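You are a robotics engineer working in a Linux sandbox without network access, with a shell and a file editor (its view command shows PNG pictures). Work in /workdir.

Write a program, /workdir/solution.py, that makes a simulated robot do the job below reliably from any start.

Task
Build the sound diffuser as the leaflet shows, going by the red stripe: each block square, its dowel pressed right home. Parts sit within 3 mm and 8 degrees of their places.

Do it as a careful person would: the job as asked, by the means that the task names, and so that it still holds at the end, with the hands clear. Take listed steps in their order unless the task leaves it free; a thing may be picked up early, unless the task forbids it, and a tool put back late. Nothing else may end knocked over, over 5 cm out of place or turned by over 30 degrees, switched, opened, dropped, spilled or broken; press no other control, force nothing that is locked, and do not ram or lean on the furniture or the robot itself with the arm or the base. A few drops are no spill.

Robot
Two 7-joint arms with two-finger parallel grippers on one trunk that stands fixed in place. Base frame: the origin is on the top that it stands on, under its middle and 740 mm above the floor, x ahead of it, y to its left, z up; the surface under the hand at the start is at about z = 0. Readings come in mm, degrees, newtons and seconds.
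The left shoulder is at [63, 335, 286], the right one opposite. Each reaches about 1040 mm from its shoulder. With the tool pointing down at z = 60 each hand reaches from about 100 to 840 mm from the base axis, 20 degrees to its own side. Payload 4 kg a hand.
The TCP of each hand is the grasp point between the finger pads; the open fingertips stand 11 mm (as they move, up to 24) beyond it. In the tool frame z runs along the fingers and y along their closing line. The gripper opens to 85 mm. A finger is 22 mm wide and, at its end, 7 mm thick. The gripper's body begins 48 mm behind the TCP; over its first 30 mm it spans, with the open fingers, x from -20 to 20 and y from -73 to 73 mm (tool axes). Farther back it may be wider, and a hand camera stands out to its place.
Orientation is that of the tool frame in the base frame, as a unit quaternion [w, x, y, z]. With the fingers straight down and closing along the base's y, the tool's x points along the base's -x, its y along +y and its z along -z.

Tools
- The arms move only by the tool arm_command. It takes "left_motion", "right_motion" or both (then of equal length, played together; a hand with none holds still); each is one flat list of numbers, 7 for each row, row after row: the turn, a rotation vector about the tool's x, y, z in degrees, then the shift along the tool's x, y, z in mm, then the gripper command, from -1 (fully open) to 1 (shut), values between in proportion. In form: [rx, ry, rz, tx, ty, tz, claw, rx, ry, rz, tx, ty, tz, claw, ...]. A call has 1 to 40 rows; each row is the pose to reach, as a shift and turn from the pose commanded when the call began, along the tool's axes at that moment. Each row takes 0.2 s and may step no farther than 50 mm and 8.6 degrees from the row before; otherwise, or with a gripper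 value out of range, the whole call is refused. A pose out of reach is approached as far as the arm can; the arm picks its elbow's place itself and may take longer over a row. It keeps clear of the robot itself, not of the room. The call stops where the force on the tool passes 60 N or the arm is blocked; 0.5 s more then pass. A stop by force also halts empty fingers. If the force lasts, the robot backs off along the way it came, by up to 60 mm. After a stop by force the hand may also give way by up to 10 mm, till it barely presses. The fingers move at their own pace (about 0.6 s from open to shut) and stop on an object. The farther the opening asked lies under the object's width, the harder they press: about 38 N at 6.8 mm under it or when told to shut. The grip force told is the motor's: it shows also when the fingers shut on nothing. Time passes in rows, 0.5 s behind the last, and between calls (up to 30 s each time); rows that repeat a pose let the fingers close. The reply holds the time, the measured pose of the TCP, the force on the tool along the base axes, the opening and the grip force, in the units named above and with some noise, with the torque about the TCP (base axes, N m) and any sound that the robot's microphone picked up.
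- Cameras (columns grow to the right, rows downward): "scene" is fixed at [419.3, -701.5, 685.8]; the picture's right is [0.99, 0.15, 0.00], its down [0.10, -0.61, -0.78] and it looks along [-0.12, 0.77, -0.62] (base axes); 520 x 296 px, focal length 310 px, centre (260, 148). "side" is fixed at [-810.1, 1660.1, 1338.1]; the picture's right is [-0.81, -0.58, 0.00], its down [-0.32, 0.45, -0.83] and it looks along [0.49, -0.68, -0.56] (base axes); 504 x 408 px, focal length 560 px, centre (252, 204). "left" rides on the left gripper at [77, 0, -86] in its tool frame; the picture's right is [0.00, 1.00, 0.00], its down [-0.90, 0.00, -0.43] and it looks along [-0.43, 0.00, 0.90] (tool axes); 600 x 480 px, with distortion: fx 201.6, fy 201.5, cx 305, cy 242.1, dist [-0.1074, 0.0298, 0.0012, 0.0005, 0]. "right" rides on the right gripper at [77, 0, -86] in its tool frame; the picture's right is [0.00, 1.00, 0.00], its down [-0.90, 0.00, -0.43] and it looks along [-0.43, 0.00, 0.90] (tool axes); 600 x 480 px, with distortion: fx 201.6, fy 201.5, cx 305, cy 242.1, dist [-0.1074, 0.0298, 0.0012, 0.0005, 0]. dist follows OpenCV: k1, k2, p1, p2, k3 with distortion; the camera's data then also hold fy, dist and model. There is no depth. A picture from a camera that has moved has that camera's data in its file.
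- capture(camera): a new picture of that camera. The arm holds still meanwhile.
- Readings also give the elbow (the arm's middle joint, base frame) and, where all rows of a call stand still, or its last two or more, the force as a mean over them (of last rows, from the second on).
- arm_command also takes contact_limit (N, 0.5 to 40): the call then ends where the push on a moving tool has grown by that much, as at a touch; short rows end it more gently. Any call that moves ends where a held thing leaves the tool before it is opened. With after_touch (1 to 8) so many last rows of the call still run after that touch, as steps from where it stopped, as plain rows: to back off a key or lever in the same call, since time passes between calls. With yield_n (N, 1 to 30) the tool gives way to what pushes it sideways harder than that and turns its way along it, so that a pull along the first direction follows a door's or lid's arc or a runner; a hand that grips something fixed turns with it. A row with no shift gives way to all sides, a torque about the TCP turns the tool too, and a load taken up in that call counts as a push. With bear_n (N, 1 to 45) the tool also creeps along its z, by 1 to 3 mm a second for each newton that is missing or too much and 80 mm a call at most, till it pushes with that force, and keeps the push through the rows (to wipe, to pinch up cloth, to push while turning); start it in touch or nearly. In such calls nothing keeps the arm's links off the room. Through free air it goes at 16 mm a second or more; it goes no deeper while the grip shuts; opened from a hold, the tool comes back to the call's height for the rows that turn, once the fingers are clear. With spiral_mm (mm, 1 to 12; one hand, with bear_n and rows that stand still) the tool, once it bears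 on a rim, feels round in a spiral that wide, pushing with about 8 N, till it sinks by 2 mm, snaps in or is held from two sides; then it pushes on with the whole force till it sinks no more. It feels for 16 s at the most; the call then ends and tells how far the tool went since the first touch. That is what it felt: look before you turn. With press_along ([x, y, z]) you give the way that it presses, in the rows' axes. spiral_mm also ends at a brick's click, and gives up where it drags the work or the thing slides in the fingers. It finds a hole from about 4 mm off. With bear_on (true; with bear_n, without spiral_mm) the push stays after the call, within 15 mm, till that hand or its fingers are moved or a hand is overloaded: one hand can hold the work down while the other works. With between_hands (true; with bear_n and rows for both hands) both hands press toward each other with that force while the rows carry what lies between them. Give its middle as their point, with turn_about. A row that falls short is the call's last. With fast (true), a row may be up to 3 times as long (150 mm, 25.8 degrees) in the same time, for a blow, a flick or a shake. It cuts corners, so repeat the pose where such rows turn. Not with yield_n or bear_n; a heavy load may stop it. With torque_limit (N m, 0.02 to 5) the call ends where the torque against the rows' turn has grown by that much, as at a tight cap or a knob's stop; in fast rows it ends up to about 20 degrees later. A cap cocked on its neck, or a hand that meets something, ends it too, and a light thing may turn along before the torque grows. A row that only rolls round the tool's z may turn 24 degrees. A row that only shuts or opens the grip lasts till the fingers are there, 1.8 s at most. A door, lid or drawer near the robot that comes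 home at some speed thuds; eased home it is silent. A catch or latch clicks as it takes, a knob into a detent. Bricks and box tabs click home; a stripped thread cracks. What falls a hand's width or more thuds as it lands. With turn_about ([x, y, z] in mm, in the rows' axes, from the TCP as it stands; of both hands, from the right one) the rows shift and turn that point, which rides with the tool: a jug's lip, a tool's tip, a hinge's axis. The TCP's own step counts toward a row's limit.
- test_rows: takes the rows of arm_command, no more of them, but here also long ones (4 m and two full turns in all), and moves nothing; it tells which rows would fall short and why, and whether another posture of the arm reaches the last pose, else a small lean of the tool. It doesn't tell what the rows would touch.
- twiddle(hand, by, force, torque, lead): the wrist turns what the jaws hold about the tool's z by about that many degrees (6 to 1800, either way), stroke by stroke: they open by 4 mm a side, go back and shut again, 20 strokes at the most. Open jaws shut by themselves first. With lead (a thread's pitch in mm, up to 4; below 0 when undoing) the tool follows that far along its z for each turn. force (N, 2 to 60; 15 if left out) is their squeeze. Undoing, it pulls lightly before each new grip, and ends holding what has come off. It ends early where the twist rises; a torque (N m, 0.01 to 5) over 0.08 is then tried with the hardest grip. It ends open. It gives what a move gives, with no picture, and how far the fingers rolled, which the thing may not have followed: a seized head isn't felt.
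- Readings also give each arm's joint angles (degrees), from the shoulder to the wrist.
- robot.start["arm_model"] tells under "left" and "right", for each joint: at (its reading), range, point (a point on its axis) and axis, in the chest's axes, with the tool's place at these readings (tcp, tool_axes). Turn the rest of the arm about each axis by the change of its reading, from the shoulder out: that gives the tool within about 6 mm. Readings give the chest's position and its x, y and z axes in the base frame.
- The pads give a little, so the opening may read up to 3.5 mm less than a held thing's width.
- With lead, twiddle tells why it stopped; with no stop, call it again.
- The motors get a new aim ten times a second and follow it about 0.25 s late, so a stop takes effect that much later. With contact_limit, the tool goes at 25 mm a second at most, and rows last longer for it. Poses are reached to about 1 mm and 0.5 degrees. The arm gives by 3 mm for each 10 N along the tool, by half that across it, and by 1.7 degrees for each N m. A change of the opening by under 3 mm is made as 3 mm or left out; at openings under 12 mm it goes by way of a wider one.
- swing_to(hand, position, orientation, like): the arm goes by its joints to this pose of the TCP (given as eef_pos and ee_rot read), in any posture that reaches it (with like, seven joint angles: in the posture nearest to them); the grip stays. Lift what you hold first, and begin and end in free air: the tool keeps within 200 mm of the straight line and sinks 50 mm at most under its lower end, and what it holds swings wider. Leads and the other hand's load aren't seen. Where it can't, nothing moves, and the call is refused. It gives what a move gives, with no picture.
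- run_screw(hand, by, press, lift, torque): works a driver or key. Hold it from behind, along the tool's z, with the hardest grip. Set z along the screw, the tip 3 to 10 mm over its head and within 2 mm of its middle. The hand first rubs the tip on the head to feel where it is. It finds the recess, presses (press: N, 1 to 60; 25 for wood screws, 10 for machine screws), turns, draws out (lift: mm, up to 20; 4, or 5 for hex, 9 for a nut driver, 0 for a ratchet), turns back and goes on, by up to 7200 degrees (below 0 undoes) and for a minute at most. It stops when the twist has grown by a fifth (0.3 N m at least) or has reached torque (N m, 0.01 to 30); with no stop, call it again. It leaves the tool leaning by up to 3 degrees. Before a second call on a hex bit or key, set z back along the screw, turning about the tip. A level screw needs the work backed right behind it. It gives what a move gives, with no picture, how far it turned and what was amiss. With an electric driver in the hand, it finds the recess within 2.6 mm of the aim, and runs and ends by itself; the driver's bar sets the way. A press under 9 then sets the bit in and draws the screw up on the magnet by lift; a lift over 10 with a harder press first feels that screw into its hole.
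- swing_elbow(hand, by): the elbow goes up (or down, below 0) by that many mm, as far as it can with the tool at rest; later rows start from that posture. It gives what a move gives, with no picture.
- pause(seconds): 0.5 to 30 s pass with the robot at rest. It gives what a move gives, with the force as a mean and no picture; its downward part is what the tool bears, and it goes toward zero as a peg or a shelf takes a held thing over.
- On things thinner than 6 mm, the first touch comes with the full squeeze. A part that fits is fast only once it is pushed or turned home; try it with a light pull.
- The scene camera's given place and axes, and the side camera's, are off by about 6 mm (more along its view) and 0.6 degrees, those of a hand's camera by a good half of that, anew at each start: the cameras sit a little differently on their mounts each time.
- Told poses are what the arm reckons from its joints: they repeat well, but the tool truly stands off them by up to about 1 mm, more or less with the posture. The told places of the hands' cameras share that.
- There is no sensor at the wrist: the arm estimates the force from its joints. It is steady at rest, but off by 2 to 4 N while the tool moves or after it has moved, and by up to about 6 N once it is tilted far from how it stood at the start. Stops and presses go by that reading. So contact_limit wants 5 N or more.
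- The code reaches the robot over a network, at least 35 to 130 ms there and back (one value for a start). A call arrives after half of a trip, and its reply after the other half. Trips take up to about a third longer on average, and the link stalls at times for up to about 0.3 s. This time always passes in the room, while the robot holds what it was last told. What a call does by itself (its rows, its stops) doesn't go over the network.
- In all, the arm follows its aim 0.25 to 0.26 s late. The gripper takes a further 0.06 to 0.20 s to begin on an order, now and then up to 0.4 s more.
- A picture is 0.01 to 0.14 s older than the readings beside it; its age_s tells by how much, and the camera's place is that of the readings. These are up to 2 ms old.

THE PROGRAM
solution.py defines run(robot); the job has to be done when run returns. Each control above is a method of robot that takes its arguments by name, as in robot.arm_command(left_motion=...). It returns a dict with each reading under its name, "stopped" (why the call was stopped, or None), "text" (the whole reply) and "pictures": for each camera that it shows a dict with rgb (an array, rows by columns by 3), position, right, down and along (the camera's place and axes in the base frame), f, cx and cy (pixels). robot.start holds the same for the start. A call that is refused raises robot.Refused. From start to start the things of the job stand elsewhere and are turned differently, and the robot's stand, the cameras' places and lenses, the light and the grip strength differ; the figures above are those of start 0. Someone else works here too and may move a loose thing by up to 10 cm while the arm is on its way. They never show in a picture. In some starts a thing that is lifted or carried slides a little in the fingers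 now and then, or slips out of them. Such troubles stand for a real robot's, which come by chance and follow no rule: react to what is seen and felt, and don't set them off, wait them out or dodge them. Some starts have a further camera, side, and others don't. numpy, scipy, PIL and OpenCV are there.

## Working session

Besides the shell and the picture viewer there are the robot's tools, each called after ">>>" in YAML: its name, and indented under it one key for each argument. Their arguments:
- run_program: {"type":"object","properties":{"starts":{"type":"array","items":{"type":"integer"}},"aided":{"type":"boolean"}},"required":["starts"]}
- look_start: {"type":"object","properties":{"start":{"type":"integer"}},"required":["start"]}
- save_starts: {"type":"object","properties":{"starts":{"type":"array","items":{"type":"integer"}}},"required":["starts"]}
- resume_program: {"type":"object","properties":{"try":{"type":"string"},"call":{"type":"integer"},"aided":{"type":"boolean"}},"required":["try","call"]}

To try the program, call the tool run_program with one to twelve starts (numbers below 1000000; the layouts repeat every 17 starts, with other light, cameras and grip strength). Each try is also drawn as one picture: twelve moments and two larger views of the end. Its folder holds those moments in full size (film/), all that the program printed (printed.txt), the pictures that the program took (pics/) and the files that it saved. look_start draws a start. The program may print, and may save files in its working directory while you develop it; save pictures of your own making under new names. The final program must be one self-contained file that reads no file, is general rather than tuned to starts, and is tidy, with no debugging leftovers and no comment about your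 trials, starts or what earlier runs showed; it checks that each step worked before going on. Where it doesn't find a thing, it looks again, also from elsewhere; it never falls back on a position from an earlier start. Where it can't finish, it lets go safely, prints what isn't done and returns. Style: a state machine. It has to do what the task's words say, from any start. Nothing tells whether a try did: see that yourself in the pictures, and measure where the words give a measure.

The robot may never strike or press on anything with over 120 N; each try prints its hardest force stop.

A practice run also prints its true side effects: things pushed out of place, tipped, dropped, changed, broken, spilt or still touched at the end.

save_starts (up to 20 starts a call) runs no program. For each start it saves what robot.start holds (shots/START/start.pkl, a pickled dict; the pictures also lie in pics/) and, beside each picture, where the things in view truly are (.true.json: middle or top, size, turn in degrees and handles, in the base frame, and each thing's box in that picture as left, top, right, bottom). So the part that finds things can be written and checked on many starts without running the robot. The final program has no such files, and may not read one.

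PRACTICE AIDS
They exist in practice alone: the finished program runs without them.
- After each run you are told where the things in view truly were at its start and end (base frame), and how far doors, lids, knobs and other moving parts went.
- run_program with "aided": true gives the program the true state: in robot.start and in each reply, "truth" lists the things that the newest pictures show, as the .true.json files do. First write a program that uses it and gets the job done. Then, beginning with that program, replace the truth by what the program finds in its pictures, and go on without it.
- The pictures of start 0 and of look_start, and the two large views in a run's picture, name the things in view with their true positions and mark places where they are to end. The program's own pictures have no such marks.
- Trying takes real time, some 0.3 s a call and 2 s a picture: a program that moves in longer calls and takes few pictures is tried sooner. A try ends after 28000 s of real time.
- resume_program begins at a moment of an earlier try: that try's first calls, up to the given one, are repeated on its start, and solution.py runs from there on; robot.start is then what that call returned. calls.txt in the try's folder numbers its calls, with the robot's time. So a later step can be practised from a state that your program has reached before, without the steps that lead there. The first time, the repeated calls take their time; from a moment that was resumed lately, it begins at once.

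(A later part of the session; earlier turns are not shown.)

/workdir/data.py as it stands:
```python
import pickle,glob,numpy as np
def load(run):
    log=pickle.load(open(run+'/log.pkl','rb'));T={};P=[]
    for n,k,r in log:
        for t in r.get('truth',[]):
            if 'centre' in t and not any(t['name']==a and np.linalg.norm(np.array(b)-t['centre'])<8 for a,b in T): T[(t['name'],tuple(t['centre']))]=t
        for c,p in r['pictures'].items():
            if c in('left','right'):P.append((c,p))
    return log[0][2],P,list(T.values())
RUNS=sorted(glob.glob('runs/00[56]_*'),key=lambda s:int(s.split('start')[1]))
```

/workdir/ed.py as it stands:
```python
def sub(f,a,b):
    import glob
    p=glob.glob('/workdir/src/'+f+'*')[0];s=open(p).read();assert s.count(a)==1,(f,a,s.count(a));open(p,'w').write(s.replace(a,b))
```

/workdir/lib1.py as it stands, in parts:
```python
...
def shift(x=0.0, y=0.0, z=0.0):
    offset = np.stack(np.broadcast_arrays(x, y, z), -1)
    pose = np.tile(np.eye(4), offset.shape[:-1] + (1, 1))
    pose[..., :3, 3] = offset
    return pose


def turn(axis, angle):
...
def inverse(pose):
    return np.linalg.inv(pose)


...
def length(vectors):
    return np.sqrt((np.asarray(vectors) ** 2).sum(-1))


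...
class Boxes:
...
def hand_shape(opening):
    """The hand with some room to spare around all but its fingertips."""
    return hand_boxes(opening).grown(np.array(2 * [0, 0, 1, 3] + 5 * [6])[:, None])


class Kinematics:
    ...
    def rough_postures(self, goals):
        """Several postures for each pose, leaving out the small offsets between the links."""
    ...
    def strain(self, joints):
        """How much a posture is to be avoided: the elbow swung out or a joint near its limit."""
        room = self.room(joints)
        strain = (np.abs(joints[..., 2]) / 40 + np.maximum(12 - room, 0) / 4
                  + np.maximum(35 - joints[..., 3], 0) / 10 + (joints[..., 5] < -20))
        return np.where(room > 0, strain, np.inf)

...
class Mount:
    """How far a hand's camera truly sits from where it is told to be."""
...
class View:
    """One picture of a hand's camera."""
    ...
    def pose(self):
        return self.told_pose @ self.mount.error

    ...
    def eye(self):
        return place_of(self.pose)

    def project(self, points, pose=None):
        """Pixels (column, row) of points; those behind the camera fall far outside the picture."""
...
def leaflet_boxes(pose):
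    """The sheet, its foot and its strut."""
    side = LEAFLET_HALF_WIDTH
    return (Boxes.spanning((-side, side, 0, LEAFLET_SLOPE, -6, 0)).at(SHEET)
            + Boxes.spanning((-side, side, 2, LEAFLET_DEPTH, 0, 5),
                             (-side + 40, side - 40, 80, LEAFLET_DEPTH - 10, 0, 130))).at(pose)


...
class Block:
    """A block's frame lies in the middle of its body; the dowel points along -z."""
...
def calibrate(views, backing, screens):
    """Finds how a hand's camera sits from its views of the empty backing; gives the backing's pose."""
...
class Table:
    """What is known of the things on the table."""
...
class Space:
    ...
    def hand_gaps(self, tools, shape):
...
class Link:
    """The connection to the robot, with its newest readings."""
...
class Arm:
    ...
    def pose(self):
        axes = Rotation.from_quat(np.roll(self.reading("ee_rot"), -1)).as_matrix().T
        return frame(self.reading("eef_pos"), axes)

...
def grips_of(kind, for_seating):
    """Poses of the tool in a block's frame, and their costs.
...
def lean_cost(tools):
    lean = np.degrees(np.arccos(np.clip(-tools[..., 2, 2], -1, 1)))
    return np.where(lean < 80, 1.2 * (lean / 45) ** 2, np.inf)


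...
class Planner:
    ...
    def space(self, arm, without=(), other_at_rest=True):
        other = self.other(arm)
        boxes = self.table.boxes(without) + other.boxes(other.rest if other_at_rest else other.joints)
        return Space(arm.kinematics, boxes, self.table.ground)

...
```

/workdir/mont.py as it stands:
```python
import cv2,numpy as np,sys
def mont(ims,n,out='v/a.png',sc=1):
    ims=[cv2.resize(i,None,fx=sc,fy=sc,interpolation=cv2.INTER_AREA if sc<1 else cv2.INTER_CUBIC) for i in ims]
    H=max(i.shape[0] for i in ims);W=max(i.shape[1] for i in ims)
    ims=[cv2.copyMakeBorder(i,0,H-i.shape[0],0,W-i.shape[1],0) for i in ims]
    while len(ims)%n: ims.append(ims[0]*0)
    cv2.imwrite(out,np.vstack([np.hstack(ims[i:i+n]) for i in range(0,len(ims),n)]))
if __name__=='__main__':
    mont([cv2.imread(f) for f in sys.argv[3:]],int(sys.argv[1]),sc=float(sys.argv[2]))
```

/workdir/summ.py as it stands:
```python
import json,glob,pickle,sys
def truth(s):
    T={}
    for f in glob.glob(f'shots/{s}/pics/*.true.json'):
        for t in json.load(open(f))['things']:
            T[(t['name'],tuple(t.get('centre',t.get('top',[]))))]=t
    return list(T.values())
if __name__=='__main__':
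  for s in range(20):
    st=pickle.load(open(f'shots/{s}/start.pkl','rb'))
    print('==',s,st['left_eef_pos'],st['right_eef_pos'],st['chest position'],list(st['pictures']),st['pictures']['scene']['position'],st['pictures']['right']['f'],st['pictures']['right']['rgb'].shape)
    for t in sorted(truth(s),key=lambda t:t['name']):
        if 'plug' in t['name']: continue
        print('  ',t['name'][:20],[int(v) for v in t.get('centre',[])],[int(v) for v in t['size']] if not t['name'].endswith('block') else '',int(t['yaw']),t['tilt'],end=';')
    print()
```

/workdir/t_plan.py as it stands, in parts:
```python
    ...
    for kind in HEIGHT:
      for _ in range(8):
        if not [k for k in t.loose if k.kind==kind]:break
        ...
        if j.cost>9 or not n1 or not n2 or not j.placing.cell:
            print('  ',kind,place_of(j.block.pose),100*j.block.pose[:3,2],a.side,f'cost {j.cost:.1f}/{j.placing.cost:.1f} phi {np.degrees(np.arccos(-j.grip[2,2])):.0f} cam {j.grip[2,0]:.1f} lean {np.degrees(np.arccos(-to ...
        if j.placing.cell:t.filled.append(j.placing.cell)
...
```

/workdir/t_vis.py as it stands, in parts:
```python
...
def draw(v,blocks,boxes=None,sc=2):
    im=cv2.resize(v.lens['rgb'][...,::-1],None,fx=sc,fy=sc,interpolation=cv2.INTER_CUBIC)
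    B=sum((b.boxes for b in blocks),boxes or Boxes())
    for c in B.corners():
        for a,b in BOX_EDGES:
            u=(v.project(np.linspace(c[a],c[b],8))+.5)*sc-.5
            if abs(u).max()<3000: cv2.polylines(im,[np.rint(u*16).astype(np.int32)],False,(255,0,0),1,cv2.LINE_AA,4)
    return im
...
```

```bash
cd /workdir && python3 - <<'EOF'
from ed import sub
sub('i_','grips[:, 0, 2] + 0.7','grips[:, 0, 2] - 0.7')
EOF
sed -i "s/print('  ',kind,place_of/print('  ',j.block.kind,place_of/; s/for _ in range(8)/for _ in range(6)/" t_plan.py
cat src/[a-i]_*.py > lib1.py; (timeout 550 python3 t_plan.py a > pa.txt 2>&1 & timeout 550 python3 t_plan.py b > pb.txt 2>&1; wait); cat pa.txt pb.txt
```

```text
== runs/005_start1
    r2 l2 r4 r1 r1 r0 r1 l3 l1 r9 36s
== runs/006_start3
   short [134. 193.  19.] [-91.  41.   2.] right cost 2.5/1.3 phi 90 cam -1.0 lean 1 open 62.0 [256. 268.  20.] 2 1 4s 3s [  81.   41.   -0.   87.   -1.   51. -104.]
   tall [498. 249.  19.] [88. 48.  0.] left cost 3.4/1.2 phi 90 cam -1.0 lean 0 open 62.0 [ 100. -180.   20.] 1 3 2s 5s [  8.  35.   0. 100.  -0.  45. 143.]
    l3 r6 r3 r8 r1 r4 r1 l1 r1 r1 l3 r6 39s
== runs/006_start5
   long [415.  82.  20.] [ -4. 100.  -2.] left cost 4.5/1.2 phi 90 cam -1.0 lean 19 open 62.0 [ 236. -120.   40.] 1 2 2s 2s [ 49.  26.  -0. 122.  37.  23.   5.]
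    l2 r2 l4 l1 r1 l1 l1 l5 l8 l1 r1 36s
== runs/006_start8
   long [ 437. -231.   20.] [ -9. 100.  -0.] right cost 12.1/2.0 phi 45 cam 0.7 lean 45 open 50.0 (3, 1) 1 2 6s 6s [50. 51.  0. 88. 32. 77. 27.]
    r2 l3 r7 r1 l2 l1 l1 r12 l1 r1 33s
== runs/006_start10
   medium [193.  -7.  38.] [ 10. -91.  40.] right cost 2.7/1.2 phi 90 cam -1.0 lean 24 open 62.0 [384. -56.  20.] 1 2 7s 2s [74. 40.  0. 93.  6. 70. 18.]
    r2 l2 r3 r4 r2 l7 l1 l1 l1 l1 r8 30s
== runs/006_start12
   medium [212.  96.  30.] [ -7. -89.  45.] right cost 9.1/0.8 phi 45 cam -0.7 lean 18 open 62.0 (2, 1) 1 2 4s 4s [ 64.  20.  -0. 125. -21.  20.  40.]
   tall [ 507. -315.   18.] [98. 19. -2.] right cost 6.5/1.5 phi 90 cam -1.0 lean 1 open 62.0 [ 360. -240.   40.] 1 2 3s 3s [-40.  51. -69. 109.  55.  63. 138.]
    l2 r3 r7 r1 r9 r1 r1 l5 l8 r7 r6 29s
== runs/006_start14
   short [164. 325.  24.] [-49.  48.  73.] right cost 11.6/0.8 phi 45 cam -0.7 lean 2 open 62.0 (3, 2) 2 2 14s 5s [  79.   57.   -0.   49.   -2.   73. -123.]
    l2 l2 r12 r1 r2 r1 r1 l1 r6 l7 32s
== runs/005_start2
    r2 r4 r8 r1 l2 l1 r5 l6 r1 l7 29s
== runs/006_start4
    l2 r4 r7 r1 r2 r1 r1 l6 l6 r6 34s
== runs/006_start7
   long [355.  -8.  31.] [ 14. -99.  10.] right cost 6.5/1.2 phi 90 cam -1.0 lean 37 open 50.0 [220. 156.  40.] 2 1 4s 4s [ 80.  32.   0. 129.  76.  38. -50.]
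   tall [528. 203.  21.] [80. 60. -0.] left cost 1.8/1.2 phi 90 cam -1.0 lean 1 open 62.0 [364. 100.  40.] 1 1 3s 1s [ 15.  36.   0.  96.  -1.  47. 129.]
    r2 l4 r8 r1 l2 l1 r4 r6 l5 r1 l2 l5 33s
== runs/006_start9
   STUCK [('short', array([ 132., -378.,   20.]), array([-94.,  33.,   1.]))]
   STUCK [('tall', array([ 519., -370.,   21.]), array([100.,   0.,  -0.]))]
    r2 l2 r2 r4 r1 l1 l1 l1 32s
== runs/006_start11
   medium [218. -35.  19.] [-40. -91.   0.] left cost 13.8/2.0 phi 60 cam 0.9 lean 30 open 62.0 (2, 1) 1 3 2s 6s [83. 48.  0. 79. 15. 80. 25.]
   long [ 468. -369.   19.] [93. 36. -0.] right cost 7.8/1.4 phi 120 cam 0.9 lean 30 open 62.0 [548. 304.  20.] 1 3 6s 5s [-52.  30. -34. 141.  29.  -9.  16.]
    l2 r4 l8 l2 l14 r1 r1 r8 l5 l7 25s
== runs/006_start13
   short [ 221. -102.   20.] [24. 97.  2.] right cost 9.2/0.8 phi 45 cam -0.7 lean 44 open 50.0 (3, 2) 2 2 15s 9s [  85.   57.   35.   86.  -13.   87. -150.]
   long [475. 208.  20.] [100.  -8.  -0.] right cost 12.8/1.5 phi 120 cam -0.9 lean 30 open 62.0 [200. 308.  40.] 1 1 2s 2s [71. 55. -0. 64. 34. 62. 89.]
    l3 l5 r9 r1 r2 r1 r1 r13 l7 l6 25s
== runs/006_start15
   tall [ 344. -564.   21.] [  -3. -100.   -3.] right cost 2.6/1.2 phi 90 cam -1.0 lean 1 open 62.0 [220. 156.  40.] 1 2 2s 6s [-41.  26.  -0. 117.  -2.  37. 131.]
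    r2 l4 r6 r1 r1 r1 l1 r1 l7 r3 l6 35s
```

```bash
cd /workdir && cat > t9.py <<'EOF'
from lib1 import *
from data import *
from t_vis import draw
from mont import mont
st,P,T=load('runs/006_start9')
_,b,l,bl,g,sp=pickle.load(open('tables.pkl','rb'))['runs/006_start9']
M={h:Mount() for h in('left','right')};V=[View(p,M[c],85) for c,p in P]
for h in M: calibrate([v for v in V if v.mount is M[h]],b,Boxes())
ims=[]
for v in V:
    u=v.project(np.array([[515,-370,30.]]))[0].astype(int)
    if 60<u[0]<540 and 60<u[1]<400 and v.eye[1]<-200:
        ims.append(cv2.resize(v.lens['rgb'][u[1]-60:u[1]+60,u[0]-60:u[0]+60,::-1],None,fx=4,fy=4,interpolation=cv2.INTER_CUBIC))
        ims.append(draw(v,[Block(*k) for k in bl],leaflet_boxes(l),4)[4*u[1]-240:4*u[1]+240,4*u[0]-240:4*u[0]+240])
ims.append(cv2.resize(st['pictures']['scene']['rgb'][60:250,170:360,::-1],None,fx=2.5,fy=2.5,interpolation=cv2.INTER_CUBIC))
mont(ims,3);print(l,[ (k,inverse(l)@p) for k,p in bl if p[0,3]>500])
EOF
python3 t9.py
```

```text
[[  -0.1    1.     0.   470.3]
 [  -1.    -0.1   -0.  -139.2]
 [  -0.    -0.     1.    -0. ]
 [   0.     0.     0.     1. ]] [('tall', array([[ -1. ,   0.1,  -0.1, 226.5],
       [ -0.1,   0. ,   1. ,  67.3],
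       [  0.1,   1. ,  -0. ,  20.8],
       [  0. ,   0. ,   0. ,   1. ]]))]
```

View /workdir/v/a.png

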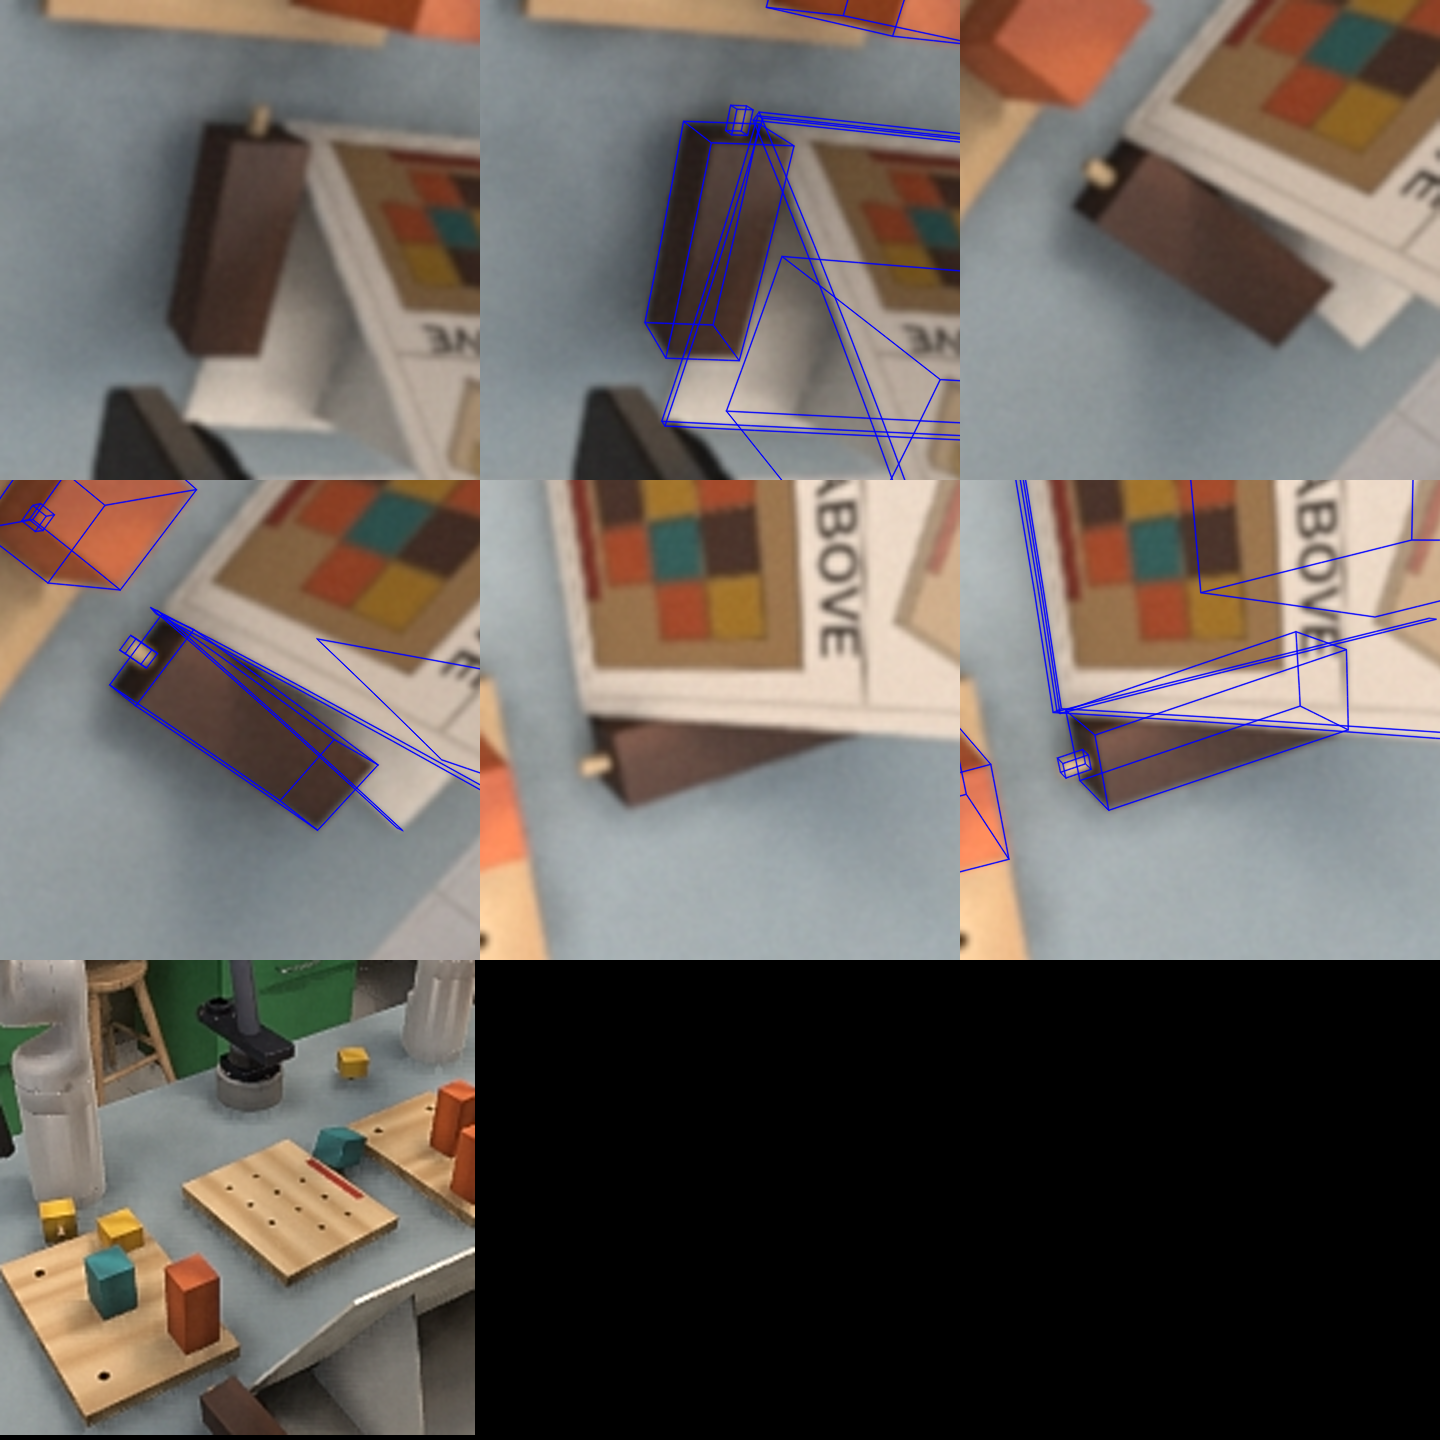

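```bash
cd /workdir && cat > t9b.py <<'EOF'
from lib1 import *
import pickle
np.set_printoptions(precision=1,suppress=True,linewidth=200)
st,b,l,bl,g,sp=pickle.load(open('tables.pkl','rb'))['runs/006_start9']
class R: start=st
link=Link(R);arms=[Arm(link,h) for h in('left','right')]
t=Table(b,l,[Block(*k) for k in bl if k[0]!='short' or k[1][1,3]<-370],[],g,sp);P=Planner(t,arms)
k=[k for k in t.loose if k.kind=='short'][0]
G,C=grips_of('short',False);T=k.pose@G
for a in arms[1:]:
  S=P.space(a)
  for i in np.flatnonzero(np.isfinite(lean_cost(T))&(C<2.5)):
    gaps=[S.hand_gaps(T[i],hand_shape(62)[j:j+1]) for j in range(13)]
    q=a.kinematics.rough_postures(T[i][None])[0]
    print(np.degrees(np.arccos(-G[i][2,2])).round(),G[i][2,0].round(1),np.array(gaps).round(),a.kinematics.strain(q).min().round(1))
from t_vis import draw
from mont import mont
from summ import truth
import glob,json
ims=[]
for s in (7,9,15,17,19,3):
    st=pickle.load(open(f'shots/{s}/start.pkl','rb'));p=st['pictures']['scene']
    tl=[t for t in truth(s) if 'leaflet' in t['name']][0]
    l=shift(*tl['centre'])@turn('z',tl['yaw'])@shift(0,-99,-133)
    v=View(p,Mount(),85);u=v.project(np.array([tl['centre']]))[0].astype(int)
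    r=int(260*p['f']/length(v.eye-tl['centre']));im=cv2.copyMakeBorder(p['rgb'][...,::-1],200,200,200,200,0)
    ims.append(cv2.resize(im[u[1]+200-r:u[1]+200+r,u[0]+200-r:u[0]+200+r],(400,400),interpolation=cv2.INTER_CUBIC))
mont(ims,3)
EOF
python3 t9b.py
```

```text
30.0 -0.5 [  6.   5. -11. -44.   7.   9.  11.  -1. -66. -58. -42. -56. -51.] inf
30.0 -0.5 [ 11.   5. -11. -44.  11.  11.  11.  -1. -66. -58. -42. -56. -51.] inf
30.0 -0.5 [ 11.   5. -11. -43.  11.  11.  11.  -1. -66. -58. -42. -56. -51.] inf
60.0 -0.9 [  7.  11.   0. -27.   8.  11.  11.   4. -45. -76. -53. -10. -39.] inf
60.0 -0.9 [ 11.  11.   0. -27.  11.  11.  11.   4. -45. -76. -53. -10. -38.] inf
60.0 -0.9 [ 11.  11.   0. -27.  11.  11.  13.   4. -45. -76. -53. -10. -38.] inf
90.0 -1.0 [ 11.  11.  11.  13.  11.  11.  11.  21.   7. -10. -26.  23.  23.] inf
90.0 -1.0 [ 11.  11.  14.  13.  11.  11.  14.  23.   8. -10. -26.  23.  23.] inf
90.0 -1.0 [ 11.  11.  18.  13.  11.  11.  19.  23.   8. -10. -26.  23.  23.] inf
120.0 -0.9 [  7.  11.  11.  16.   8.  11.  11.  16.  23.  23.  23. -14.  23.] inf
120.0 -0.9 [ 11.  11.  11.  21.  11.  11.  11.  21.  23.  23.  23. -14.  23.] inf
120.0 -0.9 [ 11.  11.  13.  23.  11.  11.  13.  23.  23.  23.  23. -12.  23.] inf
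150.0 -0.5 [  6.   4.  -1.  -1.   7.   9.   9.   0.   2. -29.  23. -51. -36.] 0.0
150.0 -0.5 [ 11.   9.   4.   4.  11.  11.  11.   5.   7. -28.  23. -46. -36.] 0.0
150.0 -0.5 [ 11.  11.   9.   9.  11.  11.  11.  10.  12. -23.  23. -41. -36.] 0.0
30.0 0.5 [  7.   9.  11.  -1.   6.   5. -11. -44. -66. -58. -55. -42.   2.] inf
30.0 0.5 [ 11.  11.  11.  -1.  11.   5. -11. -44. -66. -58. -55. -42.   2.] inf
30.0 0.5 [ 11.  11.  11.  -1.  11.   5. -11. -43. -66. -58. -55. -42.   2.] inf
60.0 0.9 [  8.  11.  11.   4.   7.  11.   0. -27. -45. -76. -22. -55. -43.] inf
60.0 0.9 [ 11.  11.  11.   4.  11.  11.   0. -27. -45. -76. -22. -55. -43.] inf
60.0 0.9 [ 11.  11.  13.   4.  11.  11.   0. -27. -45. -76. -22. -56. -43.] inf
90.0 1.0 [ 11.  11.  11.  21.  11.  11.  11.  13.   7. -10.  23. -54. -45.] inf
90.0 1.0 [ 11.  11.  14.  23.  11.  11.  14.  13.   8. -10.  23. -54. -45.] inf
90.0 1.0 [ 11.  11.  19.  23.  11.  11.  18.  13.   8. -10.  23. -54. -45.] inf
120.0 0.9 [  8.  11.  11.  16.   7.  11.  11.  16.  23.  23.  23. -14.  23.] inf
120.0 0.9 [ 11.  11.  11.  21.  11.  11.  11.  21.  23.  23.  23. -14.  23.] inf
120.0 0.9 [ 11.  11.  13.  23.  11.  11.  13.  23.  23.  23.  23. -14.  23.] inf
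150.0 0.5 [  7.   9.   9.   0.   6.   4.  -1.  -1.   2. -29. -11.  23.  23.] 0.9
150.0 0.5 [ 11.  11.  11.   5.  11.   9.   4.   4.   7. -28.  -9.  23.  23.] 0.9
150.0 0.5 [ 11.  11.  11.  10.  11.  11.   9.   9.  12. -23.  -9.  23.  23.] 0.9
```

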